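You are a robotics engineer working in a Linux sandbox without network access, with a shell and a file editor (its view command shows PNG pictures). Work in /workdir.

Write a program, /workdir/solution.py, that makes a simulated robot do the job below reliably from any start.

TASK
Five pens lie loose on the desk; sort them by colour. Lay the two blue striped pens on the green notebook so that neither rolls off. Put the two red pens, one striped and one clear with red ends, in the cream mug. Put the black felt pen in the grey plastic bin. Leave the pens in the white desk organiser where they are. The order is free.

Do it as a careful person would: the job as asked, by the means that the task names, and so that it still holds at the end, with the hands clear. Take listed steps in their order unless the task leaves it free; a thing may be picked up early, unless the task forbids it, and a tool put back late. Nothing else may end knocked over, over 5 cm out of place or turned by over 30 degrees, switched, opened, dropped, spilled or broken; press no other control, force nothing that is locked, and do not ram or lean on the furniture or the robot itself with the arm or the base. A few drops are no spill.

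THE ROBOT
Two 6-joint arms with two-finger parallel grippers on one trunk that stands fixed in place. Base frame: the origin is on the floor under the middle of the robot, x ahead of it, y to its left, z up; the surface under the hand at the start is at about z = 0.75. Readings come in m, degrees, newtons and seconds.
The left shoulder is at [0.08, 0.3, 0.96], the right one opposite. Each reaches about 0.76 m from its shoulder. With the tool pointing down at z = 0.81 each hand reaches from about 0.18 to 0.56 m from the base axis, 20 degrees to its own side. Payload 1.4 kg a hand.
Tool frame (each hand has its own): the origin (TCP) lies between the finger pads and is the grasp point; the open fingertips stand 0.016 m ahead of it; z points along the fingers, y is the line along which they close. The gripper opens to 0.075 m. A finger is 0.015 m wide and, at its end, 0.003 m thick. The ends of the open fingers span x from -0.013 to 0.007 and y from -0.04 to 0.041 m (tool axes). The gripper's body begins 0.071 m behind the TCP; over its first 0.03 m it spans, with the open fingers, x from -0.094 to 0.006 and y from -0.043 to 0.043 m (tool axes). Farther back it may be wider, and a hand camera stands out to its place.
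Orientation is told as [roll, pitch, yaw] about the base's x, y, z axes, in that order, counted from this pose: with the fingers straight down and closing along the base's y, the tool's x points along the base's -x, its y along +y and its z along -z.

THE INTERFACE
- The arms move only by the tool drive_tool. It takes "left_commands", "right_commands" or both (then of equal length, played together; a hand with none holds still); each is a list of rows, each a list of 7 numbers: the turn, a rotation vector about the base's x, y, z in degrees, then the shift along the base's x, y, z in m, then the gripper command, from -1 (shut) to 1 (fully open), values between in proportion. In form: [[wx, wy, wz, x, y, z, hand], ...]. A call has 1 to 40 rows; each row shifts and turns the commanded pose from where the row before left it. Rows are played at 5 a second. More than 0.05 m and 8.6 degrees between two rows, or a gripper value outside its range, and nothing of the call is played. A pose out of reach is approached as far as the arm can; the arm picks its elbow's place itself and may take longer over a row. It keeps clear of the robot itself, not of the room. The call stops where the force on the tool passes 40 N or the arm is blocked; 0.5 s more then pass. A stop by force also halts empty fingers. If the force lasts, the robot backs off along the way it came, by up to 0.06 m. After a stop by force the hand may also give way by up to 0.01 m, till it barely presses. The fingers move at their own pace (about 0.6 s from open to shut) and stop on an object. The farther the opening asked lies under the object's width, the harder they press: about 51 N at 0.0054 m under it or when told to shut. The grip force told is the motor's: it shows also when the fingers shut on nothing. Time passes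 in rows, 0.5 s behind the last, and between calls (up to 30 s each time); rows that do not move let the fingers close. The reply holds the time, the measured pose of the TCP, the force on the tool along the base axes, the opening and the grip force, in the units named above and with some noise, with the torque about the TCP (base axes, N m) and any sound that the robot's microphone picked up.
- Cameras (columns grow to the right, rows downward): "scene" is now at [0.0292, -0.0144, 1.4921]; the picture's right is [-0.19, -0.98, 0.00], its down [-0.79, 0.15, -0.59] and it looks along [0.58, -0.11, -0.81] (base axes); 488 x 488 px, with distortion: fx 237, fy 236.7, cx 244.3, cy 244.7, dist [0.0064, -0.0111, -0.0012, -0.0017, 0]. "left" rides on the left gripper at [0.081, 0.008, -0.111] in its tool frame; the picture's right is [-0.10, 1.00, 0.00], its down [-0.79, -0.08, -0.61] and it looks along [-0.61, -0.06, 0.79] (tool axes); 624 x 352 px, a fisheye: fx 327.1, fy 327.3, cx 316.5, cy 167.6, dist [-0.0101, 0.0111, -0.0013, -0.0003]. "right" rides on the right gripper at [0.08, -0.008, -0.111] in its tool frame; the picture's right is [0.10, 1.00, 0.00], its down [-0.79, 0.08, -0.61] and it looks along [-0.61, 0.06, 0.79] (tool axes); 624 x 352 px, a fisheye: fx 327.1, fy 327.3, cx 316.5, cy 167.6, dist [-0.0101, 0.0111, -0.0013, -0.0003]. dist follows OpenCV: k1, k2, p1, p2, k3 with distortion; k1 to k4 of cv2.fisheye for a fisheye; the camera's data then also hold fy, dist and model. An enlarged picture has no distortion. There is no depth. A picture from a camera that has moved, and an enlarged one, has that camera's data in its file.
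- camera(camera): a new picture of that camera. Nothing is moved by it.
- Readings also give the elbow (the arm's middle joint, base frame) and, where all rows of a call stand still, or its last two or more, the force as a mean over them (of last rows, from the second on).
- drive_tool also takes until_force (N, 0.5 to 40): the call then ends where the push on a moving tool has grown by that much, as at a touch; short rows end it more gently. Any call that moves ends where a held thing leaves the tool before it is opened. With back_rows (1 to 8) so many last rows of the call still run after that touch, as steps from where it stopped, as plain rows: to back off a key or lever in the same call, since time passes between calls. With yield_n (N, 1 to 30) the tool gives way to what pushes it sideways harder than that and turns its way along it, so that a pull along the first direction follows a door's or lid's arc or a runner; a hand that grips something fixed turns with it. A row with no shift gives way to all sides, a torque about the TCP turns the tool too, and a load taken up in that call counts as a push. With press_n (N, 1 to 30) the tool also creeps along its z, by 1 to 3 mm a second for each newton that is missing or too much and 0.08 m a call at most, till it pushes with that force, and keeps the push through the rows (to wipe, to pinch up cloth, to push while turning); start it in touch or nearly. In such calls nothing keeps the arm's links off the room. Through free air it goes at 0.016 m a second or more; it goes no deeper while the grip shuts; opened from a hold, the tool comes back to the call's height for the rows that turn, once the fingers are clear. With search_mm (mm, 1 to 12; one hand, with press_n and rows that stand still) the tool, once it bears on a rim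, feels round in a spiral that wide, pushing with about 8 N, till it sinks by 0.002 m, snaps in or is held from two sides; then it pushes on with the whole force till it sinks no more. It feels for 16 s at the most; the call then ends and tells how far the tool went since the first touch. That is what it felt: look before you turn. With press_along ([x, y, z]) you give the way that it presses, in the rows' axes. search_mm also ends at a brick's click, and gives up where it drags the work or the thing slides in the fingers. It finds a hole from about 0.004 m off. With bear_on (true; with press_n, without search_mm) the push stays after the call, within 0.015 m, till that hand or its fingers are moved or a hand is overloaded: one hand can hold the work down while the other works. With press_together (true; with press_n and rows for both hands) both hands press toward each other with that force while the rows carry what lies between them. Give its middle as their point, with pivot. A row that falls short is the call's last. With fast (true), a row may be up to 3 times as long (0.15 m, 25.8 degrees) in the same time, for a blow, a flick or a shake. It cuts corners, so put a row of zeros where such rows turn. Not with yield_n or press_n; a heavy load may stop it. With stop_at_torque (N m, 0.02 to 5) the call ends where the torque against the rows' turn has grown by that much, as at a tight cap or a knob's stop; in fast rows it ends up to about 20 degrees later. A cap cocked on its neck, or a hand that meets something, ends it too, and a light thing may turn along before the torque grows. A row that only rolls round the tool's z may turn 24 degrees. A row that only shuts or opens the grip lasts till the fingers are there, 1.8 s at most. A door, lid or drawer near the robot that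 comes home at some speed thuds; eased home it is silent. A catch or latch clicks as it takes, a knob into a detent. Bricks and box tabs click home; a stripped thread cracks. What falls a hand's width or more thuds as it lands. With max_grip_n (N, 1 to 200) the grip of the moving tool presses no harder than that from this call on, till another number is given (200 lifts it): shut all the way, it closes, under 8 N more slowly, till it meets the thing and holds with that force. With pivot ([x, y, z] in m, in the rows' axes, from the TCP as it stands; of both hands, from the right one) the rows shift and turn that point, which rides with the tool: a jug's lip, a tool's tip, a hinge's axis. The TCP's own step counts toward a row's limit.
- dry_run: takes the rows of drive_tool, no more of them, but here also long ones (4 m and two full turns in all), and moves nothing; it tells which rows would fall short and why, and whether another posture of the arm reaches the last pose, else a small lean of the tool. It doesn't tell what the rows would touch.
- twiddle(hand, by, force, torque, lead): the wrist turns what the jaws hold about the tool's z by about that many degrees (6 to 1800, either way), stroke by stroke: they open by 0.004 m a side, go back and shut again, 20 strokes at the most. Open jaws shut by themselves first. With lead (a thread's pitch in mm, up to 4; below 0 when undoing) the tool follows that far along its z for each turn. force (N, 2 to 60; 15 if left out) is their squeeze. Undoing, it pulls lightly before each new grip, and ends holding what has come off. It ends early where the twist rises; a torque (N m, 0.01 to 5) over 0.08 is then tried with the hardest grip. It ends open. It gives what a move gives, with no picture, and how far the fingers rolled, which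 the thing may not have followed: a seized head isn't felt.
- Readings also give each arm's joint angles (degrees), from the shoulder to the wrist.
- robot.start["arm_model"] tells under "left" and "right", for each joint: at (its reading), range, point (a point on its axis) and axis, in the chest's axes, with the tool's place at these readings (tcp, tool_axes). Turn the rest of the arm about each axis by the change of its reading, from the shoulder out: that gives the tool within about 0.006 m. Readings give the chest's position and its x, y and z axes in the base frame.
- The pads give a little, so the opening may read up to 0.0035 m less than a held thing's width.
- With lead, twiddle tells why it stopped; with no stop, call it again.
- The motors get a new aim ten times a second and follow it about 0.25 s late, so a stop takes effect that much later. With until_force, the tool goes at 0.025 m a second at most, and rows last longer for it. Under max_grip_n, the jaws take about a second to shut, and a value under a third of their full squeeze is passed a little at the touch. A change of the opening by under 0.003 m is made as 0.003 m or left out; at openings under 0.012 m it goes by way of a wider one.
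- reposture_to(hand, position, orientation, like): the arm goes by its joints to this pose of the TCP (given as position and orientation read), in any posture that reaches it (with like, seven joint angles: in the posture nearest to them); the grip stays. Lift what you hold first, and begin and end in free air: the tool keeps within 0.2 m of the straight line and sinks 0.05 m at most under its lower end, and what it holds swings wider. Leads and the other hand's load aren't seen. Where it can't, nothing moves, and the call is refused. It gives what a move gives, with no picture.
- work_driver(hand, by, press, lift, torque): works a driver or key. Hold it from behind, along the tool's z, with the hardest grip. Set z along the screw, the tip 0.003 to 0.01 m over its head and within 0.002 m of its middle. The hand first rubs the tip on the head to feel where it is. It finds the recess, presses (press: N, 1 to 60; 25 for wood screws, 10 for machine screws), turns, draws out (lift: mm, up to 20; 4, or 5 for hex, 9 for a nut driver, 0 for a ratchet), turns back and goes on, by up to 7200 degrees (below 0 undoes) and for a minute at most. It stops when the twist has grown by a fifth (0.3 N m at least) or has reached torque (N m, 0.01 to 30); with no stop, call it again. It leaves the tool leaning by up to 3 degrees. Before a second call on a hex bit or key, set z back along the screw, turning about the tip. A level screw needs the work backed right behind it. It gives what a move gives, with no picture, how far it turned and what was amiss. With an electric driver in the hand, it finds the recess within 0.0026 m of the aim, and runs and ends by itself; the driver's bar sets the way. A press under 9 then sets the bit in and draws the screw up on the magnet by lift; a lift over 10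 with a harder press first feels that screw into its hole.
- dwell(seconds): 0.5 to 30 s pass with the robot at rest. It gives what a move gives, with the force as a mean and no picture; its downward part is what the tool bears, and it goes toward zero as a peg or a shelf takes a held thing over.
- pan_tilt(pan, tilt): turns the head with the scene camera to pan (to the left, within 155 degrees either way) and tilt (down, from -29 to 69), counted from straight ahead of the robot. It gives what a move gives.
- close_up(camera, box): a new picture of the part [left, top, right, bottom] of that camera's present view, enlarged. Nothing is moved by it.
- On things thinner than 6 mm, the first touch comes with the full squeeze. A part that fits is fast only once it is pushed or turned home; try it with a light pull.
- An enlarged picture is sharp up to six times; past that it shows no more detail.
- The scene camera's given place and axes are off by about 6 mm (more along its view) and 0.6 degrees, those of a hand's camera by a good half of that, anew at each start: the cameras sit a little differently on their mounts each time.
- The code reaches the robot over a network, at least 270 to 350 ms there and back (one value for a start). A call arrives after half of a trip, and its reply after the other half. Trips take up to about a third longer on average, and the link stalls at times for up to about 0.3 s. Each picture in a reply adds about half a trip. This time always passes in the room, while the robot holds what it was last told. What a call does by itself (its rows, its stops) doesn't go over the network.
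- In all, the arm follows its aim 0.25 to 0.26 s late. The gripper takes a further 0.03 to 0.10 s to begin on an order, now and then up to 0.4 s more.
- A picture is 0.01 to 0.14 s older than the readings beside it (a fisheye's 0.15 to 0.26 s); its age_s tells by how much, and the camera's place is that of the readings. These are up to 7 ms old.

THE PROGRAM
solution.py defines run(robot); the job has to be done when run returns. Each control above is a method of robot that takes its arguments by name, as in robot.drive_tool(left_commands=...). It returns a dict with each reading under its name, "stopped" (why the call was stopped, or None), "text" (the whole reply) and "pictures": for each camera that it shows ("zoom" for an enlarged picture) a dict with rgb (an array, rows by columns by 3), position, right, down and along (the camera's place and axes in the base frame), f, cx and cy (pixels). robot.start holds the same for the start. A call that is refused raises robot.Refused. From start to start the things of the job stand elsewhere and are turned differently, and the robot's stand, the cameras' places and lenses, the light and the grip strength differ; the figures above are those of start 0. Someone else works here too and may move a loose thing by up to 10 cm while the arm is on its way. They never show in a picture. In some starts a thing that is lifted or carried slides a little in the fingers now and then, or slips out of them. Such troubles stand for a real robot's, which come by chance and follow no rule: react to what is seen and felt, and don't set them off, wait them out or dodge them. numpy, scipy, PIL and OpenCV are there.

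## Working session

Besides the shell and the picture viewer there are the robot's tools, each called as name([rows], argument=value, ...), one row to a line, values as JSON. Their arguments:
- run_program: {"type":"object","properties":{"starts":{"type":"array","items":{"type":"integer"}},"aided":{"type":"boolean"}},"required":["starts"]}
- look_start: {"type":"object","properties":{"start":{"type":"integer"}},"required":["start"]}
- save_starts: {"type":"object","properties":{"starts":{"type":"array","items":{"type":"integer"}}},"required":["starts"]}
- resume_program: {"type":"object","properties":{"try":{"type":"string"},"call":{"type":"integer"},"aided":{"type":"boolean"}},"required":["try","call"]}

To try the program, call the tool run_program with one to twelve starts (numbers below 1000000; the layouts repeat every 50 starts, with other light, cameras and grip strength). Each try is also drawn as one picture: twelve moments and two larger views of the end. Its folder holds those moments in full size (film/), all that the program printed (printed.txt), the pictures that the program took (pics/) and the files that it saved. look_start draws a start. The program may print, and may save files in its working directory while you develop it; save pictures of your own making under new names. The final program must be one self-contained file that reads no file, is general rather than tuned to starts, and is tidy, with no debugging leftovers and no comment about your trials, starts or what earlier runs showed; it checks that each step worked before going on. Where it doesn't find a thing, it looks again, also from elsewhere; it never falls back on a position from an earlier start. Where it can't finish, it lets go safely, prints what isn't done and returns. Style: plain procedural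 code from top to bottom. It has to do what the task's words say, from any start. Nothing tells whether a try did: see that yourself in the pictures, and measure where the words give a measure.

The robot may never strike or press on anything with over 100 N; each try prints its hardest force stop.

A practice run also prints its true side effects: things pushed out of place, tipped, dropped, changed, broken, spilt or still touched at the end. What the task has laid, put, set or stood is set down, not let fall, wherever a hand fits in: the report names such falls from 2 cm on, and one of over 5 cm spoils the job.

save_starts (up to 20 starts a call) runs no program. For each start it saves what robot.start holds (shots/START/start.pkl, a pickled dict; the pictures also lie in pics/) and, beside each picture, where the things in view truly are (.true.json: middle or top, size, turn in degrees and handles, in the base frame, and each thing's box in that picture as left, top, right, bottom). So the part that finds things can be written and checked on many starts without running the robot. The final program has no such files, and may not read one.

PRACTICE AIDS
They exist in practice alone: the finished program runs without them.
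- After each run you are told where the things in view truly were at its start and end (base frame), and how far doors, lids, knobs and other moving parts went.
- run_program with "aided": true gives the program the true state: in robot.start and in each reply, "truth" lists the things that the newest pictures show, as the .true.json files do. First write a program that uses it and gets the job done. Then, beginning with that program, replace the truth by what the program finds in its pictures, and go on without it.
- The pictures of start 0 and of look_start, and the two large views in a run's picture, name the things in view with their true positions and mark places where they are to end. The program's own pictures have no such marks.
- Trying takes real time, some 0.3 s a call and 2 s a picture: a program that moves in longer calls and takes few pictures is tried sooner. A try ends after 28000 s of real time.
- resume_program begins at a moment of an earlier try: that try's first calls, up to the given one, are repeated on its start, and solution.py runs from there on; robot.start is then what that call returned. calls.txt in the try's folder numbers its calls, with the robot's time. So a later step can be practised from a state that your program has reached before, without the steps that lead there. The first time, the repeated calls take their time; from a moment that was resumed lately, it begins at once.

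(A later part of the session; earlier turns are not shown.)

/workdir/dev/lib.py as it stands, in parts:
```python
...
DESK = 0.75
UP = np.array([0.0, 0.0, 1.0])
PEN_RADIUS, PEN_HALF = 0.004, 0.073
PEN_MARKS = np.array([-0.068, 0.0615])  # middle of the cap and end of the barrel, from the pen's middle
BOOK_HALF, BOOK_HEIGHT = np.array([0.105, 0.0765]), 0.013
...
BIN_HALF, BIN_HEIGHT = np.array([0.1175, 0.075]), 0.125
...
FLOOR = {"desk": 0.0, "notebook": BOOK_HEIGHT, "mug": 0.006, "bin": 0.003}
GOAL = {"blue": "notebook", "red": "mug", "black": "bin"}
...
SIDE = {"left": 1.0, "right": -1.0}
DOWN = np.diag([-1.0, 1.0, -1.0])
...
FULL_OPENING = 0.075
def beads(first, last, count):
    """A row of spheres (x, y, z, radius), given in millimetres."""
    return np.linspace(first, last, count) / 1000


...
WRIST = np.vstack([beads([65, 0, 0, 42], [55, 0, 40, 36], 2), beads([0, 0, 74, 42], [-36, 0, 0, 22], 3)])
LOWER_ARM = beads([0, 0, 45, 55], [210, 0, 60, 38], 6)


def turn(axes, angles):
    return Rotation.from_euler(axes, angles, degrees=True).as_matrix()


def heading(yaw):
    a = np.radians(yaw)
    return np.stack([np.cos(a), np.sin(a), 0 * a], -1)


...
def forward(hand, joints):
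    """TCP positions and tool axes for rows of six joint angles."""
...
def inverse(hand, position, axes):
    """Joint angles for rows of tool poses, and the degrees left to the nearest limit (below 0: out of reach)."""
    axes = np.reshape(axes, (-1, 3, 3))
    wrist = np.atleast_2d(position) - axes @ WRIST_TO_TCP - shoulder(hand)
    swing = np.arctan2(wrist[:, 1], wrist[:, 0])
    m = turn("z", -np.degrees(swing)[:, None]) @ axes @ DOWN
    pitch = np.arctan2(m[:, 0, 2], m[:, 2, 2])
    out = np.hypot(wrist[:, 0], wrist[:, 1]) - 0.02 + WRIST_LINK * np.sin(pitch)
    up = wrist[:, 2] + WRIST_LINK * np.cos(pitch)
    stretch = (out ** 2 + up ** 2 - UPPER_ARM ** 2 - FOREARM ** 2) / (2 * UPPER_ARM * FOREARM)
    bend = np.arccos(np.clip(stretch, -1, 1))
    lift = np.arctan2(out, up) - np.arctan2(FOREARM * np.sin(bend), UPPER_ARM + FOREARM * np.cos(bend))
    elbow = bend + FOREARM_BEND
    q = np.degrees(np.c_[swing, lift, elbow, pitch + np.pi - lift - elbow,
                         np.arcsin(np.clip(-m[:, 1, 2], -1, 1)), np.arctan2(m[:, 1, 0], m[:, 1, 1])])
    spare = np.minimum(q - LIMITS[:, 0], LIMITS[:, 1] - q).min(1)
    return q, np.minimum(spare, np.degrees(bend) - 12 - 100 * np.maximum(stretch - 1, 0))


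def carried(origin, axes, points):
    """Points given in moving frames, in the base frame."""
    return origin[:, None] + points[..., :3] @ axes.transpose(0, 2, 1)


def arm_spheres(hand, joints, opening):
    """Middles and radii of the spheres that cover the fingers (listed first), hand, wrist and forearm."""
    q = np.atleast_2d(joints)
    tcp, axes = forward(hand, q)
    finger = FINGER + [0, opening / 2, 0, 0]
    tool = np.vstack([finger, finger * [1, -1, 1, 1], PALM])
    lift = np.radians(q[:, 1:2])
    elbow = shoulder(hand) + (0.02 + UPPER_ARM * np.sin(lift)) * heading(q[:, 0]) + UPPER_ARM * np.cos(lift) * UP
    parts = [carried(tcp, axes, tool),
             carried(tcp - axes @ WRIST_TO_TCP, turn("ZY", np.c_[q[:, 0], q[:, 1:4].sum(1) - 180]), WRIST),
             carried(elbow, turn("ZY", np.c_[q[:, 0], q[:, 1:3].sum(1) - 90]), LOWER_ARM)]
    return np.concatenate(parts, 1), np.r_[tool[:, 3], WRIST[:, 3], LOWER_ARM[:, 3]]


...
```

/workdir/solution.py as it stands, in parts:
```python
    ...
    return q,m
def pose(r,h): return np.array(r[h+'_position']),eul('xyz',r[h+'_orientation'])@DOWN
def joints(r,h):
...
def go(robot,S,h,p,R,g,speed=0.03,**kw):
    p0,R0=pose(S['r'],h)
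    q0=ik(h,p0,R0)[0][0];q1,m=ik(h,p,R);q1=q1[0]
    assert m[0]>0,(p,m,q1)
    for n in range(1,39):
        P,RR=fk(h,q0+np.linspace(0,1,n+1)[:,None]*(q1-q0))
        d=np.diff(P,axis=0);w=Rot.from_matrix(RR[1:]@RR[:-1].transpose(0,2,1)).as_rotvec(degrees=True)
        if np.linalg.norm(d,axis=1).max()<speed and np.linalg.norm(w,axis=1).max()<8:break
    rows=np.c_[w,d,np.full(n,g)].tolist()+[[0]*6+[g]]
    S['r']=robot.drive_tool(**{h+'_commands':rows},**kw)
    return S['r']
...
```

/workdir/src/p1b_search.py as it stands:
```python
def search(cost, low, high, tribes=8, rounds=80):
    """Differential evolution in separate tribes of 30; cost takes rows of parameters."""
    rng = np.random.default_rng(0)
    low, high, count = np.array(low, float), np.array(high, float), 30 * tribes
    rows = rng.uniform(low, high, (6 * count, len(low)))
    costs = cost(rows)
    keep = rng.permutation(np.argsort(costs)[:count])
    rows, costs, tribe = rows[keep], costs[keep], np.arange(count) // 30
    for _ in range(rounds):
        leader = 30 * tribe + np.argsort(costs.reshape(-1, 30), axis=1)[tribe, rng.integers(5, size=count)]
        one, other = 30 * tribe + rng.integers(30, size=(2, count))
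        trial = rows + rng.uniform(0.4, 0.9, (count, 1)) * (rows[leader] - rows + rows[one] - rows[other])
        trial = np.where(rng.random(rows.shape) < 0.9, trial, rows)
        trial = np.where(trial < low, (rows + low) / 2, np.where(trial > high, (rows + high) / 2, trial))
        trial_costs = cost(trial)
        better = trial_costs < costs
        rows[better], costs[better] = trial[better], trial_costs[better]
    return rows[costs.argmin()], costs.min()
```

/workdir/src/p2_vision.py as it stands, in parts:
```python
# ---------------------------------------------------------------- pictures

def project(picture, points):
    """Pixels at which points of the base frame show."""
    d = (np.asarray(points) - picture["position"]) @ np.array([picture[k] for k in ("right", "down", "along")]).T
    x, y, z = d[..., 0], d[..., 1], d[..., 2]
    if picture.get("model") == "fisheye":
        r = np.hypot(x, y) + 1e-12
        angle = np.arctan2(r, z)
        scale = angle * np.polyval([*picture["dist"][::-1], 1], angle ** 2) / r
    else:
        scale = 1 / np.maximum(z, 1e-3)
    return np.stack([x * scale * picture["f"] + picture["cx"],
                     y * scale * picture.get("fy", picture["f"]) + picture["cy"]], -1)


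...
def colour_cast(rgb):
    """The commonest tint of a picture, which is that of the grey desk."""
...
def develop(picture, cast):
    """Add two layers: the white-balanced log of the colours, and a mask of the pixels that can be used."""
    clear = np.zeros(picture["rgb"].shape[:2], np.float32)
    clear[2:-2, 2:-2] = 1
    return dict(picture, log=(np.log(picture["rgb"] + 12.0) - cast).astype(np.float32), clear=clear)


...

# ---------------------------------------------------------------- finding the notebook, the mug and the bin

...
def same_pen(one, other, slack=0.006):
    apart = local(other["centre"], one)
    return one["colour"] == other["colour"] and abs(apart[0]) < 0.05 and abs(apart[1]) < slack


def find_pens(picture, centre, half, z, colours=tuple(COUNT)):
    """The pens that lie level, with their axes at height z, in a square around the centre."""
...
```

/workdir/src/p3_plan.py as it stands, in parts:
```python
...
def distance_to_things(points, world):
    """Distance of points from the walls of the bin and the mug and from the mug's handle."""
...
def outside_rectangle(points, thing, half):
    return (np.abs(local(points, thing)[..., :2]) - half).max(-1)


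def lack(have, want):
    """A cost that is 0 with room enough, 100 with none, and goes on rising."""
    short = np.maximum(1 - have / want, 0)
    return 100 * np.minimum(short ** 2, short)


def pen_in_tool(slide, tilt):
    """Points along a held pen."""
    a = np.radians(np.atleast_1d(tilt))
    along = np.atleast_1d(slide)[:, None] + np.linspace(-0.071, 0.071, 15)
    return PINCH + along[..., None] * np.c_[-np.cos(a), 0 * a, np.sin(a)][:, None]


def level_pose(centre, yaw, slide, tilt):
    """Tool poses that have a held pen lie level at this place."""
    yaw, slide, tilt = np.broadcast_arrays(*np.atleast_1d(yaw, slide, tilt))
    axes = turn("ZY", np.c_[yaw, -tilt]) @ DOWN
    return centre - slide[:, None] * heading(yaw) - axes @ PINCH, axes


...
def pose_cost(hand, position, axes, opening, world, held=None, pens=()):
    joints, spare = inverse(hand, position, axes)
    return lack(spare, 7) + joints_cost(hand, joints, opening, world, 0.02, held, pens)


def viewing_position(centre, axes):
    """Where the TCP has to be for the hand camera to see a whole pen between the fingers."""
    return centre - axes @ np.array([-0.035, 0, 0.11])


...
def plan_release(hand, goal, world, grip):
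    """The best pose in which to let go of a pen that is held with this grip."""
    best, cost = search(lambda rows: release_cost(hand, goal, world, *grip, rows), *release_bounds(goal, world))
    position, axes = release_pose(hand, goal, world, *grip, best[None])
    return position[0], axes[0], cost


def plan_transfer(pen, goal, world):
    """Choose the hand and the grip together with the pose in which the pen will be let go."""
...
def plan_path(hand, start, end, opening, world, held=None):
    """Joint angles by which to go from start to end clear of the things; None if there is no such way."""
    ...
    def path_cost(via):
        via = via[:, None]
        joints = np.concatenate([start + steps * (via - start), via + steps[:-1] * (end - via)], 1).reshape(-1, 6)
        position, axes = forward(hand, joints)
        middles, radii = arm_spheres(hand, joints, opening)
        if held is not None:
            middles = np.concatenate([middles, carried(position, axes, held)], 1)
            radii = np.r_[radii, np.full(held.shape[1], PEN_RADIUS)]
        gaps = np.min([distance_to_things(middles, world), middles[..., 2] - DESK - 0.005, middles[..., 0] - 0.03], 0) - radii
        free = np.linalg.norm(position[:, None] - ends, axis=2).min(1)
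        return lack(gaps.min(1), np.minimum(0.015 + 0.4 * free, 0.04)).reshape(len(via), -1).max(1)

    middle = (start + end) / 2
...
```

```bash
cd /workdir/src; python3 - <<'EOF'
s=open('p1_model.py').read()
s=s.replace("LOWER_ARM = beads([0, 0, 45, 55], [210, 0, 60, 38], 6)\n","BELOW_ELBOW = beads([0, 0, 45, 55], [210, 0, 60, 38], 6)\nABOVE_ELBOW = beads([0, 0, 0, 50], [0, 0, -180, 40], 4)\n")
s=s.replace("- 90]), LOWER_ARM)]","- 90]), BELOW_ELBOW),\n             carried(elbow, turn(\"ZY\", q[:, :2]), ABOVE_ELBOW)]").replace("LOWER_ARM[:, 3]]","BELOW_ELBOW[:, 3], ABOVE_ELBOW[:, 3]]").replace("hand, wrist and forearm","hand, wrist and arm")
open('p1_model.py','w').write(s)
EOF
cat > p4_motion.py <<'EOF'
# ---------------------------------------------------------------- moving

class Setback(Exception):
    """A step did not work out; the hand withdraws and the desk is looked at anew."""


def read_joints(job, hand):
    reading = job["reading"]
    return inverse(hand, reading[hand + "_position"], turn("xyz", reading[hand + "_orientation"]) @ DOWN)[0][0]


def true_joints(job, hand):
    return read_joints(job, hand) + job[hand]["offset"]


def tool_pose(job, hand):
    position, axes = forward(hand, true_joints(job, hand))
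    return position[0], axes[0]


def holds_pen(job, hand):
    return job[hand]["opening"] == 0 and 0.003 < job["reading"][hand + "_grip_width"] < 0.012


def send(job, hand, rows, **options):
    """Play rows of (turn, shift) with the hand's present opening."""
    grip = 2 * job[hand]["opening"] / FULL_OPENING - 1
    for first in range(0, len(rows), 40):
        commands = [[*map(float, row), float(grip)] for row in rows[first:first + 40]]
        reply = job["reading"] = job["robot"].drive_tool(**{hand + "_commands": commands}, **options)
        if reply["stopped"] or "out of reach" in reply["text"]:
            job[hand]["aim"] = read_joints(job, hand)
            raise Setback(f"the {hand} hand stopped: {reply['stopped'] or 'out of reach'}")


def rows_between(positions, axes):
    turns = Rotation.from_matrix(axes[1:] @ axes[:-1].transpose(0, 2, 1)).as_rotvec(degrees=True)
    return np.c_[turns, np.diff(positions, axis=0)]


def follow(job, hand, waypoints, step=0.035):
    """Go through joint waypoints, by at most step a row, starting and ending gently."""
    corners = [job[hand]["aim"]] + [joints - job[hand]["offset"] for joints in waypoints]
    fine = np.vstack([corners[0]] + [np.linspace(a, b, 41)[1:] for a, b in zip(corners, corners[1:])])
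    rows = rows_between(*forward(hand, fine))
    efforts = np.maximum(np.linalg.norm(rows[:, :3], axis=1) / 7.5, np.linalg.norm(rows[:, 3:], axis=1) / step)
    effort = np.r_[0, np.cumsum(efforts + 1e-9)]
    pace = np.r_[0, 0.4, np.ones(int(effort[-1]) + 1), 0.4, 0]
    marks = np.cumsum(pace) / pace.sum() * effort[-1]
    joints = np.array([np.interp(marks, effort, column) for column in fine.T]).T
    job[hand]["aim"] = corners[-1]
    send(job, hand, rows_between(*forward(hand, joints)))


def travel(job, hand, position, axes):
    """Go to a pose by a way that is clear of the things."""
    joints, spare = inverse(hand, position, axes)
    held = pen_in_tool(*job[hand]["grip"]) if holds_pen(job, hand) else None
    path = spare[0] > 1.5 and plan_path(hand, true_joints(job, hand), joints[0], job[hand]["opening"], job["world"], held)
    if not path:
        raise Setback(f"no free way for the {hand} hand")
    follow(job, hand, path, 0.045 if held is None else 0.03)


def glide(job, hand, position, axes, step=0.015):
    """Go to a near pose in a straight line."""
    start, start_axes = forward(hand, job[hand]["aim"] + job[hand]["offset"])
    parts = np.linspace(0, 1, 7)[1:, None]
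    swing = Rotation.from_rotvec(parts * Rotation.from_matrix(axes @ start_axes[0].T).as_rotvec()).as_matrix()
    joints, spare = inverse(hand, start + parts * (position - start), swing @ start_axes[0])
    if spare.min() < 0:
        raise Setback(f"the {hand} hand can't go straight there")
    follow(job, hand, joints, step)


def settle(job, hand):
    """Work off what the soft joints have left between the tool and its aim."""
    for _ in range(3):
        row = rows_between(*forward(hand, [read_joints(job, hand), job[hand]["aim"]]))[0]
        if np.linalg.norm(row[3:]) > 0.02 or np.linalg.norm(row[:3]) > 6:
            raise Setback(f"something holds the {hand} hand back")
        if np.linalg.norm(row[3:]) < 0.002 and np.linalg.norm(row[:3]) < 1:
            return
        send(job, hand, [0.8 * row, np.zeros(6)])


def set_opening(job, hand, opening, **options):
    job[hand]["opening"] = opening
    send(job, hand, np.zeros((2, 6)), **options)


def touch_down(job, hand, position, axes):
    """Lower the fingertips from just above a pose until they feel the top under them."""
    glide(job, hand, position + 0.016 * UP, axes)
    settle(job, hand)
    glide(job, hand, position + 0.008 * UP, axes)
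    height, force = job["reading"][hand + "_position"][2], job["reading"][hand + "_contact_force"][2]
    for count in range(1, 14):
        send(job, hand, [[0, 0, 0, 0, 0, -0.002], np.zeros(6), np.zeros(6)])
        behind = 0.002 * count - (height - job["reading"][hand + "_position"][2])
        print("   touch", count, round(behind * 1000, 1), round((tool_pose(job, hand)[0][2] - position[2]) * 1000, 1), job["reading"][hand + "_mean force"], force)
        if behind > 0.004:
            send(job, hand, [[0, 0, 0, 0, 0, behind]])
            job[hand]["aim"] = read_joints(job, hand)
            return
    job[hand]["aim"] = read_joints(job, hand)
    raise Setback("the fingers felt no top under them")


def park(job, hand):
    """Take the hand aside, out of the head camera's view of the desk."""
    travel(job, hand, np.array([0.24, 0.52 * SIDE[hand], 0.97]), turn("z", 50 * SIDE[hand]) @ DOWN)


# ---------------------------------------------------------------- looking

def moved_camera(picture, shift, swing):
    axes = {key: swing @ picture[key] for key in ("right", "down", "along")}
    return dict(picture, position=picture["position"] + shift, **axes)


def corrected_head(picture, error):
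    return moved_camera(picture, error[:3], Rotation.from_rotvec(error[3:], degrees=True).as_matrix())


def corrected_hand(picture, hand, offset, mount):
    (read, true), (read_axes, axes) = forward(hand, [picture["joints"], picture["joints"] + offset])
    swing = axes @ read_axes.T
    place = true + swing @ (picture["position"] - read) + axes @ mount[:3]
    return moved_camera(picture, place - picture["position"],
                        Rotation.from_rotvec(axes @ mount[3:], degrees=True).as_matrix() @ swing)


def point_on_level(picture, point, z):
    """The point at height z that shows where the given one does."""
    eye = picture["position"]
    return eye + (point - eye) * ((z - eye[2]) / (point[..., 2:] - eye[2]))


def head_picture(job, centre, half):
    """An enlarged head picture of a place, with the arms masked out."""
    eye = job["eye"]
    size = eye["rgb"].shape[0]
    reach = min(half * eye["f"] / ((centre - eye["position"]) @ eye["along"]), size / 2)
    middle = np.clip(project(corrected_head(eye, job["head error"]), centre), reach, size - reach)
    box = [int(value) for value in np.r_[middle - reach, middle + reach]]
    raw = job["robot"].close_up(camera="scene", box=box)["pictures"]["zoom"]
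    picture = dict(develop(corrected_head(raw, job["head error"]), job["cast"]), raw=raw)
    for hand in SIDE:
        middles, radii = arm_spheres(hand, true_joints(job, hand), job[hand]["opening"])
        depths = (middles[0] - picture["position"]) @ picture["along"]
        for pixel, radius in zip(project(picture, middles[0]), (radii + 0.008) * picture["f"] / depths):
            cv2.circle(picture["clear"], (int(pixel[0]), int(pixel[1])), int(radius), 0, -1)
    return picture


def hand_picture(job, hand):
    raw = dict(job["robot"].camera(camera=hand)["pictures"][hand], joints=read_joints(job, hand))
    picture = corrected_hand(raw, hand, job[hand]["offset"], job[hand]["mount"])
    return dict(develop(picture, colour_cast(raw["rgb"])), raw=raw)


def look_near(job, name, centre):
    finder, half = {"notebook": (find_notebook, 0.26), "mug": (find_mug, 0.2), "bin": (find_bin, 0.26)}[name]
    return finder(head_picture(job, centre + 0.05 * UP, half), centre, half)


def locate(job, name):
    """Find the notebook, mug or bin: first where it was last seen, then all over the desk."""
    known = job["world"][name]
    found = known and look_near(job, name, known["centre"])
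    if found and found["score"] > 0.8 * known["score"] and np.linalg.norm(found["centre"] - known["centre"]) < 0.05:
        job["world"][name] = found
        return
    finder = {"notebook": find_notebook, "mug": find_mug, "bin": find_bin}[name]
    for half in 0.6, 0.75:
        centre = np.array([0.52, 0, DESK])
        rough = finder(head_picture(job, centre, half), centre, half - 0.15 * (name == "bin"))
        found = rough and look_near(job, name, rough["centre"])
        if found:
            job["world"][name] = found
            return


def put_on_support(picture, pen, world):
    """Tell on what a pen lies that was measured as if on the desk, and correct its place for that height."""
    for name, half in ("notebook", BOOK_HALF), ("bin", BIN_HALF):
        centre = point_on_level(picture, pen["centre"], DESK + FLOOR[name] + PEN_RADIUS)
        if world[name] and outside_rectangle(centre, world[name], half) < 0:
            return dict(pen, centre=centre, support=name, picture=picture)
    return dict(pen, support="desk", picture=picture)


def locate_pens(job):
    """Find pens in wide pictures and confirm each in a close one."""
    level, pens, checked = DESK + PEN_RADIUS, [], []
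    for side in SIDE.values():
        centre = np.array([0.46, 0.24 * side, level])
        for rough in find_pens(head_picture(job, centre, 0.36), centre, 0.36, level):
            if any(same_pen(known, rough, 0.01) for known in checked):
                continue
            picture = head_picture(job, rough["centre"], 0.17)
            for pen in find_pens(picture, rough["centre"], 0.17, level):
                length = np.linalg.norm(pen["marks"][1] - pen["marks"][0])
                if pen["score"] > 0.35 and abs(length - np.ptp(PEN_MARKS)) < 0.007 and not any(same_pen(k, pen) for k in checked):
                    pens.append(put_on_support(picture, pen, job["world"]))
                    checked.append(pen)
            checked.append(rough)
    job["world"]["pens"] = pens


def survey(job):
    for name in GOAL.values():
        locate(job, name)
    locate_pens(job)


def sight_lines(picture, points):
    """Directions to points, in the camera's own axes."""
    return (points - picture["position"]) @ np.array([picture[key] for key in ("right", "down", "along")]).T


def calibrate(job):
    """Show the coloured pens to both hand cameras and fit the errors of the joints and of all three cameras."""
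    world = job["world"]
    pens = [pen for pen in world["pens"] if pen["colour"] != "black" and pen["support"] == "desk"]
    if not pens:
        return
    middle = np.mean([pen["centre"] for pen in pens], 0)
    sightings = [("head", pen["picture"]["raw"], [i], sight_lines(pen["picture"], pen["marks"][None]))
                 for i, pen in enumerate(pens)]
    for hand, side in SIDE.items():
        for yaw, tilt, roll in (40, 10, -15), (0, 0, 0), (0, 35, 0), (-45, 30, 10), (-85, 10, 15):
            axes = turn("ZYX", [yaw * side, -tilt, roll * side]) @ DOWN
            position = middle - axes @ np.array([-0.05, 0, 0.18])
            if pose_cost(hand, position, axes, FULL_OPENING, world)[0] > 1:
                continue
            travel(job, hand, position, axes)
            picture = hand_picture(job, hand)
            seen = find_pens(picture, middle, 0.24, DESK + PEN_RADIUS, ("red", "blue"))
            pairs = [(i, one["marks"]) for i, pen in enumerate(pens) for one in seen if same_pen(pen, one, 0.029)]
            if pairs:
                indices, marks = zip(*pairs)
                sightings.append((hand, picture["raw"], list(indices), sight_lines(picture, np.array(marks))))
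                fit_errors(job, pens, sightings)
        park(job, hand)


def fit_errors(job, pens, sightings):
    arm_spread = [1, 0.6, 1, 1.2, 1.8, 2] + [0.0035] * 3 + [0.4] * 3
    spread = np.array([0.006] * 3 + [0.6] * 3 + 2 * arm_spread + [0.05, 0.05, 5] * len(pens))
    places = np.array([[*pen["centre"][:2], pen["yaw"]] for pen in pens])

    def unpack(scaled):
        values = scaled * spread
        return values[:6], dict(zip(SIDE, values[6:30].reshape(2, 2, 6))), places + values[30:].reshape(-1, 3)

    def residuals(scaled):
        head, arms, lying = unpack(scaled)
        axes = heading(lying[:, 2])[:, None]
        marks = (lying * [1, 1, 0])[:, None] + PEN_MARKS[:, None] * axes
        parts = []
        for camera, raw, indices, lines in sightings:
            picture = corrected_head(raw, head) if camera == "head" else corrected_hand(raw, camera, *arms[camera])
            rays = lines @ np.array([picture[key] for key in ("right", "down", "along")])
            off = point_on_level(picture, picture["position"] + rays, DESK + PEN_RADIUS) - marks[indices]
            parts += [(off * axes[indices]).sum(2) / [0.0015, 0.003], (off * np.cross(UP, axes[indices])).sum(2) / 0.001]
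        misses = np.concatenate(parts).ravel()
        return np.r_[scaled, misses / (1 + (misses / 2) ** 2) ** 0.3]

    job["head error"], arms, lying = unpack(least_squares(residuals, np.zeros(len(spread)), max_nfev=40).x)
    for hand in SIDE:
        job[hand]["offset"], job[hand]["mount"] = arms[hand]
    for pen, (x, y, yaw) in zip(pens, lying):
        pen.update(centre=np.array([x, y, DESK + PEN_RADIUS]), yaw=yaw)


EOF
cat > p5_job.py <<'EOF'
# ---------------------------------------------------------------- the job

def pick(job, pen, plan):
    hand, yaw, grip = plan["hand"], plan["yaw"], plan["grip"]
    axes = level_pose(pen["centre"], yaw, *grip)[1][0]
    job[hand]["opening"] = 0.06
    travel(job, hand, viewing_position(pen["centre"], axes), axes)
    seen = find_pens(hand_picture(job, hand), pen["centre"], 0.13, pen["centre"][2], [pen["colour"]])
    seen = [one for one in seen if same_pen(pen, one, 0.02)]
    if not seen:
        raise Setback("the pen is not where it was")
    print("   hand sees", ((seen[0]["centre"] - pen["centre"]) * 1000).round(1), round(seen[0]["yaw"] - pen["yaw"], 1))
    yaw += (seen[0]["yaw"] - yaw + 90) % 180 - 90
    (position,), (axes,) = level_pose(seen[0]["centre"], yaw, *grip)
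    job[hand]["opening"] = 0.036
    touch_down(job, hand, position, axes)
    set_opening(job, hand, 0)
    job[hand]["grip"] = grip
    glide(job, hand, position - 0.04 * axes[:, 2], axes, 0.01)
    if not holds_pen(job, hand):
        raise Setback("the fingers closed on nothing")


def place(job, hand, goal):
    position, axes, cost = plan_release(hand, goal, job["world"], job[hand]["grip"])
    print("   release cost", round(cost, 1))
    above = position + (0.04 if goal == "notebook" else 0.12 if goal == "mug" else 0.14) * UP
    travel(job, hand, above, axes)
    settle(job, hand)
    found = look_near(job, goal, job["world"][goal]["centre"])
    print("   again", found and (((found["centre"] - job["world"][goal]["centre"]) * 1000).round(1), round(found["score"], 2)))
    hand_picture(job, hand)
    if goal == "notebook":
        touch_down(job, hand, position, axes)
    else:
        glide(job, hand, position + 0.02 * UP, axes)
        settle(job, hand)
        glide(job, hand, position, axes, 0.005)
        head_picture(job, position, 0.17)
    set_opening(job, hand, 0.024)
    glide(job, hand, above, axes)
    hand_picture(job, hand)


def run(robot):
    job = {"robot": robot, "reading": robot.start, "head error": np.zeros(6), "cast": np.zeros(3),
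           "world": {"notebook": None, "mug": None, "bin": None, "pens": []}}
    for hand in SIDE:
        job[hand] = {"offset": np.zeros(6), "mount": np.zeros(6), "opening": FULL_OPENING, "aim": read_joints(job, hand)}
    for hand in SIDE:
        park(job, hand)
    robot.pan_tilt(pan=0, tilt=58)
    job["eye"] = robot.camera(camera="scene")["pictures"]["scene"]
    job["cast"] = colour_cast(head_picture(job, np.array([0.55, 0, DESK]), 0.4)["rgb"])
    survey(job)
    calibrate(job)
    for attempt in range(8):
        survey(job)
        todo = [pen for pen in job["world"]["pens"] if pen["support"] != GOAL[pen["colour"]]]
        if not todo:
            break
        pen = todo[0]
        plan = plan_transfer(pen, GOAL[pen["colour"]], job["world"])
        print(pen["colour"], pen["centre"].round(3), plan["hand"], round(plan["yaw"]), plan["grip"].round(3), round(plan["cost"], 1))
        try:
            pick(job, pen, plan)
            place(job, plan["hand"], plan["goal"])
        except Setback as setback:
            print("setback:", setback)
        park(job, plan["hand"])
EOF
cat > dbg.py <<'EOF'


# ======== development wrapper
import pickle, time, copy
_LOG = []
_ST = {"truth": [], "job": None, "last": {}}
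np.set_printoptions(suppress=True, linewidth=200)


def _true_pen(job, hand):
    p, R = tool_pose(job, hand)
    pts = p + pen_in_tool(*job[hand]["grip"])[0] @ R.T
    pens = [t for t in _ST["truth"] if t["name"].endswith(" pen")]
    if not pens:
        return ""
    t = min(pens, key=lambda t: np.linalg.norm(t["centre"] - pts.mean(0)))
    inc = np.degrees(np.arccos(abs(pts[0, 2] - pts[-1, 2]) / 0.142))
    e = (t["centre"] - pts.mean(0)) * 1000
    return f"err {e.round()} tool {(R.T @ e).round()} tilt {t.get('tilt')}/{inc:.0f} foot {t['foot_top_z'][0]} w {job['reading'][hand + '_grip_width']}"


class _Spy:
    def __init__(self, robot):
        self._r, self.start, self.Refused, self.n = robot, robot.start, robot.Refused, 0

    def __getattr__(self, name):
        def call(**kw):
            r = getattr(self._r, name)(**kw)
            self.n += 1
            _ST["truth"] = r.get("truth", [])
            for t in _ST["truth"]:
                if t["name"] in ("mug", "parts bin", "notebook"):
                    old = _ST["last"].get(t["name"])
                    if old and np.linalg.norm(np.subtract(old["centre"], t["centre"])) > 0.0025:
                        print(f"   ## call {self.n} {t['name']} moved {old['centre']} {old['yaw']} -> {t['centre']} {t['yaw']}")
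                    _ST["last"][t["name"]] = t
            job = _ST["job"]
            state = job and copy.deepcopy({k: job[k] for k in ("left", "right", "head error", "cast") if k in job})
            _LOG.append((name, kw, {k: v for k, v in r.items() if k != "text"}, state))
            if r.get("stopped") or "sound" in r["text"]:
                print(f"   ## call {self.n}", r.get("stopped"), [l for l in r["text"].split("\n") if "sound" in l])
            return r
        return call


def _wrap(name, before=None, after=None):
    f = globals()[name]

    def g(*a, **k):
        if before:
            before(*a, **k)
        out = f(*a, **k)
        if after:
            after(*a, **k)
        return out
    globals()[name] = g


def _after_survey(job):
    w, out = job["world"], ""
    for t in _ST["last"].values():
        k = t["name"].split()[-1]
        c = np.array(t["centre"]) - (0.019 * heading(t["yaw"]) if k == "mug" else 0)
        out += f" {k} " + (f"{((w[k]['centre'] - c)[:2] * 1000).round()} {w[k]['score']:.2f}" if w[k] else "None")
    print(f"  # survey call {job['robot'].n} t={job['reading']['clock']}", out,
          [(p["colour"], p["support"][0], *map(int, p["centre"][:2] * 1000), int(p["yaw"])) for p in w["pens"]])


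_wrap("park", before=lambda job, *a, **k: _ST.update(job=job))
_wrap("survey", after=_after_survey)
_wrap("calibrate", after=lambda job: print("  # cal", *[job[h]["offset"].round(1) for h in SIDE]))
_wrap("pick", after=lambda job, pen, plan: print(f"   # picked call {job['robot'].n}", _true_pen(job, plan["hand"])))
_wrap("set_opening", before=lambda job, hand, o, **k: o > 0 and holds_pen(job, hand) and print(f"   # release call {job['robot'].n}", _true_pen(job, hand), job["reading"][hand + "_contact_force"]))
_run = run


def run(robot):
    try:
        _run(_Spy(robot))
    finally:
        pickle.dump(_LOG, open("log.pkl", "wb"))
EOF
cat > ../build.sh <<'EOF'
#!/bin/bash
# usage: build.sh [dbg]
cd /workdir; cat src/p1_model.py src/p1b_search.py src/p2_vision.py src/p3_plan.py src/p4_motion.py src/p5_job.py > dev/lib.py
cp dev/lib.py solution.py; [ "$1" = dbg ] && cat src/dbg.py >> solution.py
python3 -c "import ast;ast.parse(open('solution.py').read())" && wc -l solution.py
EOF
bash ../build.sh dbg
```

```text
1032 solution.py
```

run_program(starts=[12], aided=true)

```text
start 12: the program crashed; ended at 40 s after 23 calls; force stops 0; side effects: none; picture: runs/004_start12/film.png
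truly, at the start (base frame, m): clear gel pen middle [0.417, 0.15, 0.754], turned -90.0 degrees; mug middle [0.587, 0.333, 0.797], turned 108.0 degrees; striped ballpoint pen middle [0.417, 0.09, 0.754], turned -90.0 degrees; felt pen middle [0.417, 0.03, 0.754], turned -90.0 degrees; parts bin middle [0.722, -0.034, 0.812], turned 60.0 degrees; striped ballpoint pen middle [0.417, -0.03, 0.754], turned -90.0 degrees; notebook middle [0.456, -0.295, 0.756], turned 15.0 degrees; striped ballpoint pen middle [0.417, -0.09, 0.754], turned -90.0 degrees; new sealing strip middle [0.6, -0.3, 0.754], turned -90.0 degrees; new sealing strip length middle [0.6, -0.342, 0.753], turned to 0.0 degrees (shut 0.0, open 50.0); new sealing strip length middle [0.6, -0.258, 0.753], turned to 0.0 degrees (shut 0.0, open 50.0); new sealing strip length middle [0.6, -0.384, 0.753], turned to -0.0 degrees (shut 0.0, open 50.0); new sealing strip length middle [0.6, -0.216, 0.753], turned to -0.0 degrees (shut 0.0, open 50.0); new sealing strip length middle [0.6, -0.426, 0.753], turned to -0.0 degrees (shut 0.0, open 50.0); new sealing strip length middle [0.6, -0.174, 0.753], turned to -0.0 degrees (shut 0.0, open 50.0); steel screw dish middle [0.662, -0.215, 0.76], turned -90.0 degrees
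truly, at the end (base frame, m): clear gel pen middle [0.417, 0.15, 0.754], turned -90.0 degrees; mug middle [0.587, 0.333, 0.797], turned 108.0 degrees; striped ballpoint pen middle [0.417, 0.09, 0.754], turned -90.0 degrees; felt pen middle [0.417, 0.03, 0.754], turned -90.0 degrees; parts bin middle [0.722, -0.034, 0.812], turned 60.0 degrees; striped ballpoint pen middle [0.417, -0.03, 0.754], turned -90.0 degrees; notebook middle [0.456, -0.295, 0.756], turned 15.0 degrees; striped ballpoint pen middle [0.417, -0.09, 0.754], turned -90.0 degrees; new sealing strip length middle [0.6, -0.174, 0.753], turned to -0.0 degrees (shut 0.0, open 50.0); new sealing strip length middle [0.6, -0.216, 0.753], turned to -0.0 degrees (shut 0.0, open 50.0); new sealing strip length middle [0.6, -0.426, 0.753], turned to -0.0 degrees (shut 0.0, open 50.0); new foam gasket middle [0.602, -0.63, 0.753], turned -90.0 degrees; new sealing strip length middle [0.6, -0.384, 0.753], turned to -0.0 degrees (shut 0.0, open 50.0); new sealing strip length middle [0.6, -0.258, 0.753], turned to 0.0 degrees (shut 0.0, open 50.0)
truly, parts that move: new sealing strip length turns from 0 (shut) to 50 (open) degrees: 0 at the start, 0 to 0 on the way, 0 at the end; new sealing strip length turns from 0 (shut) to 50 (open) degrees: 0 at the start, 0 to 0 on the way, 0 at the end; new sealing strip length turns from 0 (shut) to 50 (open) degrees: -0 at the start, -0 to -0 on the way, -0 at the end; new sealing strip length turns from 0 (shut) to 50 (open) degrees: -0 at the start, -0 to -0 on the way, -0 at the end; new sealing strip length turns from 0 (shut) to 50 (open) degrees: -0 at the start, -0 to -0 on the way, -0 at the end; new sealing strip length turns from 0 (shut) to 50 (open) degrees: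 -0 at the start, -0 to -0 on the way, -0 at the end
  # survey call 17 t=7.7  mug [-1. -4.] 0.87 bin [ 2. -6.] 0.61 notebook [  2. -10.] 0.97 [('blue', 'd', 415, -97, 0), ('blue', 'd', 415, -37, 0), ('black', 'd', 415, 22, 0), ('red', 'd', 415, 83, 0), ('red', 'd', 415, 144, 0)]
Traceback (most recent call last):
  File "solution.py", line 1030, in run
    _run(_Spy(robot))
    ~~~~^^^^^^^^^^^^^
  File "solution.py", line 937, in run
    calibrate(job)
    ~~~~~~~~~^^^^^
  File "solution.py", line 1003, in g
    out = f(*a, **k)
  File "solution.py", line 842, in calibrate
    travel(job, hand, position, axes)
    ~~~~~~^^^^^^^^^^^^^^^^^^^^^^^^^^^
  File "solution.py", line 665, in travel
    raise Setback(f"no free way for the {hand} hand")
<run_path>.Setback: no free way for the left hand
```

```bash
cd /workdir; cut -c1-260 runs/004_start12/printed.txt | head -90
```

```text
  # survey call 17 t=7.7  mug [-1. -4.] 0.87 bin [ 2. -6.] 0.61 notebook [  2. -10.] 0.97 [('blue', 'd', 415, -97, 0), ('blue', 'd', 415, -37, 0), ('black', 'd', 415, 22, 0), ('red', 'd', 415, 83, 0), ('red', 'd', 415, 144, 0)]
Traceback (most recent call last):
  File "solution.py", line 1030, in run
    _run(_Spy(robot))
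    ~~~~^^^^^^^^^^^^^
  File "solution.py", line 937, in run
    calibrate(job)
    ~~~~~~~~~^^^^^
  File "solution.py", line 1003, in g
    out = f(*a, **k)
  File "solution.py", line 842, in calibrate
    travel(job, hand, position, axes)
    ~~~~~~^^^^^^^^^^^^^^^^^^^^^^^^^^^
  File "solution.py", line 665, in travel
    raise Setback(f"no free way for the {hand} hand")
<run_path>.Setback: no free way for the left hand
```

```bash
cd /workdir/src; python3 - <<'EOF'
s=open('p3_plan.py').read()
s=s.replace("""        gaps = np.min([distance_to_things(middles, world), middles[..., 2] - DESK - 0.005, middles[..., 0] - 0.03], 0) - radii
""","""        gaps = np.minimum(distance_to_things(middles, world), middles[..., 2] - DESK - 0.005) - radii
""").replace("""        return lack(gaps.min(1), np.minimum(0.015 + 0.4 * free, 0.04)).reshape(len(via), -1).max(1)
""","""        cost = lack(gaps.min(1), np.minimum(0.015 + 0.4 * free, 0.04)) + lack(position[:, 0] - 0.14, 0.04)
        return cost.reshape(len(via), -1).max(1)
""")
open('p3_plan.py','w').write(s)
EOF
bash ../build.sh dbg
```

```text
1033 solution.py
```

run_program(starts=[12], aided=true)

```text
start 12: the program ran to its end; ended at 486 s after 294 calls; force stops 0; side effects: none; picture: runs/005_start12/film.png
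truly, at the start (base frame, m): clear gel pen middle [0.417, 0.15, 0.754], turned -90.0 degrees; mug middle [0.587, 0.333, 0.797], turned 108.0 degrees; striped ballpoint pen middle [0.417, 0.09, 0.754], turned -90.0 degrees; felt pen middle [0.417, 0.03, 0.754], turned -90.0 degrees; parts bin middle [0.722, -0.034, 0.812], turned 60.0 degrees; striped ballpoint pen middle [0.417, -0.03, 0.754], turned -90.0 degrees; notebook middle [0.456, -0.295, 0.756], turned 15.0 degrees; striped ballpoint pen middle [0.417, -0.09, 0.754], turned -90.0 degrees; new sealing strip middle [0.6, -0.3, 0.754], turned -90.0 degrees; new sealing strip length middle [0.6, -0.342, 0.753], turned to 0.0 degrees (shut 0.0, open 50.0); new sealing strip length middle [0.6, -0.258, 0.753], turned to 0.0 degrees (shut 0.0, open 50.0); new sealing strip length middle [0.6, -0.384, 0.753], turned to -0.0 degrees (shut 0.0, open 50.0); new sealing strip length middle [0.6, -0.216, 0.753], turned to -0.0 degrees (shut 0.0, open 50.0); new sealing strip length middle [0.6, -0.426, 0.753], turned to -0.0 degrees (shut 0.0, open 50.0); new sealing strip length middle [0.6, -0.174, 0.753], turned to -0.0 degrees (shut 0.0, open 50.0); steel screw dish middle [0.662, -0.215, 0.76], turned -90.0 degrees
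truly, at the end (base frame, m): clear gel pen middle [0.612, 0.317, 0.824], turned -106.0 degrees; mug middle [0.587, 0.333, 0.797], turned 108.0 degrees; striped ballpoint pen middle [0.599, 0.329, 0.82], turned -71.0 degrees; felt pen middle [0.417, 0.03, 0.754], turned -90.0 degrees; parts bin middle [0.722, -0.034, 0.812], turned 60.0 degrees; striped ballpoint pen middle [0.444, -0.302, 0.767], turned -152.0 degrees; notebook middle [0.456, -0.295, 0.756], turned 15.0 degrees; striped ballpoint pen middle [0.482, -0.291, 0.767], turned -153.0 degrees; new sealing strip length middle [0.6, -0.426, 0.753], turned to -0.0 degrees (shut 0.0, open 50.0); new foam gasket middle [0.602, -0.63, 0.753], turned -90.0 degrees; new sealing strip length middle [0.6, -0.384, 0.753], turned to -0.0 degrees (shut 0.0, open 50.0)
truly, parts that move: new sealing strip length turns from 0 (shut) to 50 (open) degrees: 0 at the start, 0 to 0 on the way, 0 at the end; new sealing strip length turns from 0 (shut) to 50 (open) degrees: 0 at the start, 0 to 0 on the way, 0 at the end; new sealing strip length turns from 0 (shut) to 50 (open) degrees: -0 at the start, -0 to -0 on the way, -0 at the end; new sealing strip length turns from 0 (shut) to 50 (open) degrees: -0 at the start, -0 to -0 on the way, -0 at the end; new sealing strip length turns from 0 (shut) to 50 (open) degrees: -0 at the start, -0 to -0 on the way, -0 at the end; new sealing strip length turns from 0 (shut) to 50 (open) degrees: -0 at the start, -0 to -0 on the way, -0 at the end; rubber sealing strip length turns from 0 (shut) to 50 (open) degrees: 0.2 at the start, 0.2 to 0.2 on the way, 0.2 at the end; rubber sealing strip length turns from 0 (shut) to 50 (open) degrees: 0 at the start, 0 to 0 on the way,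 0 at the end
, -0.17, 1.79] 1.5
   touch 4 1.3 4.4 [-0.17, 0.16, 2.38] 1.5
   touch 5 0.1 1.2 [-3.33, 0.93, 1.95] 1.5
   touch 6 1.3 0.4 [-0.42, 0.01, 1.87] 1.5
   touch 7 0.1 -2.8 [-1.81, 0.55, 1.6] 1.5
   touch 8 1.8 -3.1 [-1.97, 0.9, 3.22] 1.5
   touch 9 3.6 -3.3 [-2.0, 0.61, 3.79] 1.5
   touch 10 5.8 -3.1 [-3.67, 1.4, 4.13] 1.5
   # picked call 209 err [ 2. -2.  2.] tool [-2. -2. -2.] tilt 89/89 foot 0.777 w 0.0069
   release cost 5.1
   ## call 210 stopped in row 5 (left hand): the held thing left the tool; the commanded pose is now the measured one []
setback: the left hand stopped: stopped in row 5 (left hand): the held thing left the tool; the commanded pose is now the measured one
  # survey call 221 t=345.9  mug [-2.  3.] 0.69 bin [-0.  1.] 0.58 notebook [1. 3.] 0.95 [('red', 'd', 484, 120, -3), ('black', 'd', 415, 30, 0), ('blue', 'n', 481, -291, -61), ('blue', 'n', 443, -302, -61)]
red [0.484 0.12  0.754] left -4 [-0.037  3.763] 6.2
   hand sees [-0.9 -0.3  0. ] 0.2
   touch 1 -0.1 9.2 [-3.88, 1.2, 1.25] 0.4
   touch 2 -1.2 6.1 [-1.43, 0.58, 1.09] 0.4
   touch 3 -0.6 4.7 [-6.15, 1.96, 1.31] 0.4
   touch 4 1.2 4.5 [-2.14, 0.38, 0.8] 0.4
   touch 5 -0.3 1.0 [-3.49, 0.83, 1.37] 0.4
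   touch 6 -1.0 -1.7 [-5.72, 2.28, 0.59] 0.4
   touch 7 0.4 -2.3 [-3.43, 1.0, 2.06] 0.4
   touch 8 2.1 -2.6 [-1.25, 0.17, 2.51] 0.4
   touch 9 3.9 -2.8 [-1.04, 0.36, 3.36] 0.4
   touch 10 5.9 -2.8 [4.05, -1.56, 4.2] 0.4
   # picked call 239 err [ 1. -2.  2.] tool [-2. -2. -2.] tilt 88/88 foot 0.772 w 0.0067
   release cost 5.1
   again (array([1.5, 0. , 0. ]), np.float32(0.63))
   # release call 251 err [ 2. -4.  4.] tool [-4. -4.  1.] tilt 166/14 foot 0.757 w 0.0067 [-0.9, -0.5, 2.3]
  # survey call 265 t=419.0  mug [-2.  3.] 0.60 bin [-0.  1.] 0.58 notebook [1. 3.] 0.96 [('black', 'd', 415, 30, 0), ('blue', 'n', 481, -291, -61), ('blue', 'n', 443, -302, -61)]
black [0.415 0.031 0.754] left 0 [-0.045 -0.045] 35.8
setback: the pen is not where it was
  # survey call 278 t=441.6  mug [-2.  3.] 0.60 bin [-0.  1.] 0.58 notebook [1. 3.] 0.95 [('black', 'd', 415, 30, 0), ('blue', 'n', 481, -291, -61), ('blue', 'n', 443, -302, -61)]
black [0.415 0.031 0.754] left 0 [-0.045 -0.048] 35.9
setback: the pen is not where it was
  # survey call 291 t=463.6  mug [-2.  3.] 0.60 bin [-0.  1.] 0.58 notebook [1. 2.] 0.95 [('black', 'd', 414, 30, 0), ('blue', 'n', 481, -291, -61), ('blue', 'n', 443, -302, -61)]
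black [0.415 0.031 0.754] left 0 [-0.045 -0.099] 35.8
setback: the pen is not where it was
```

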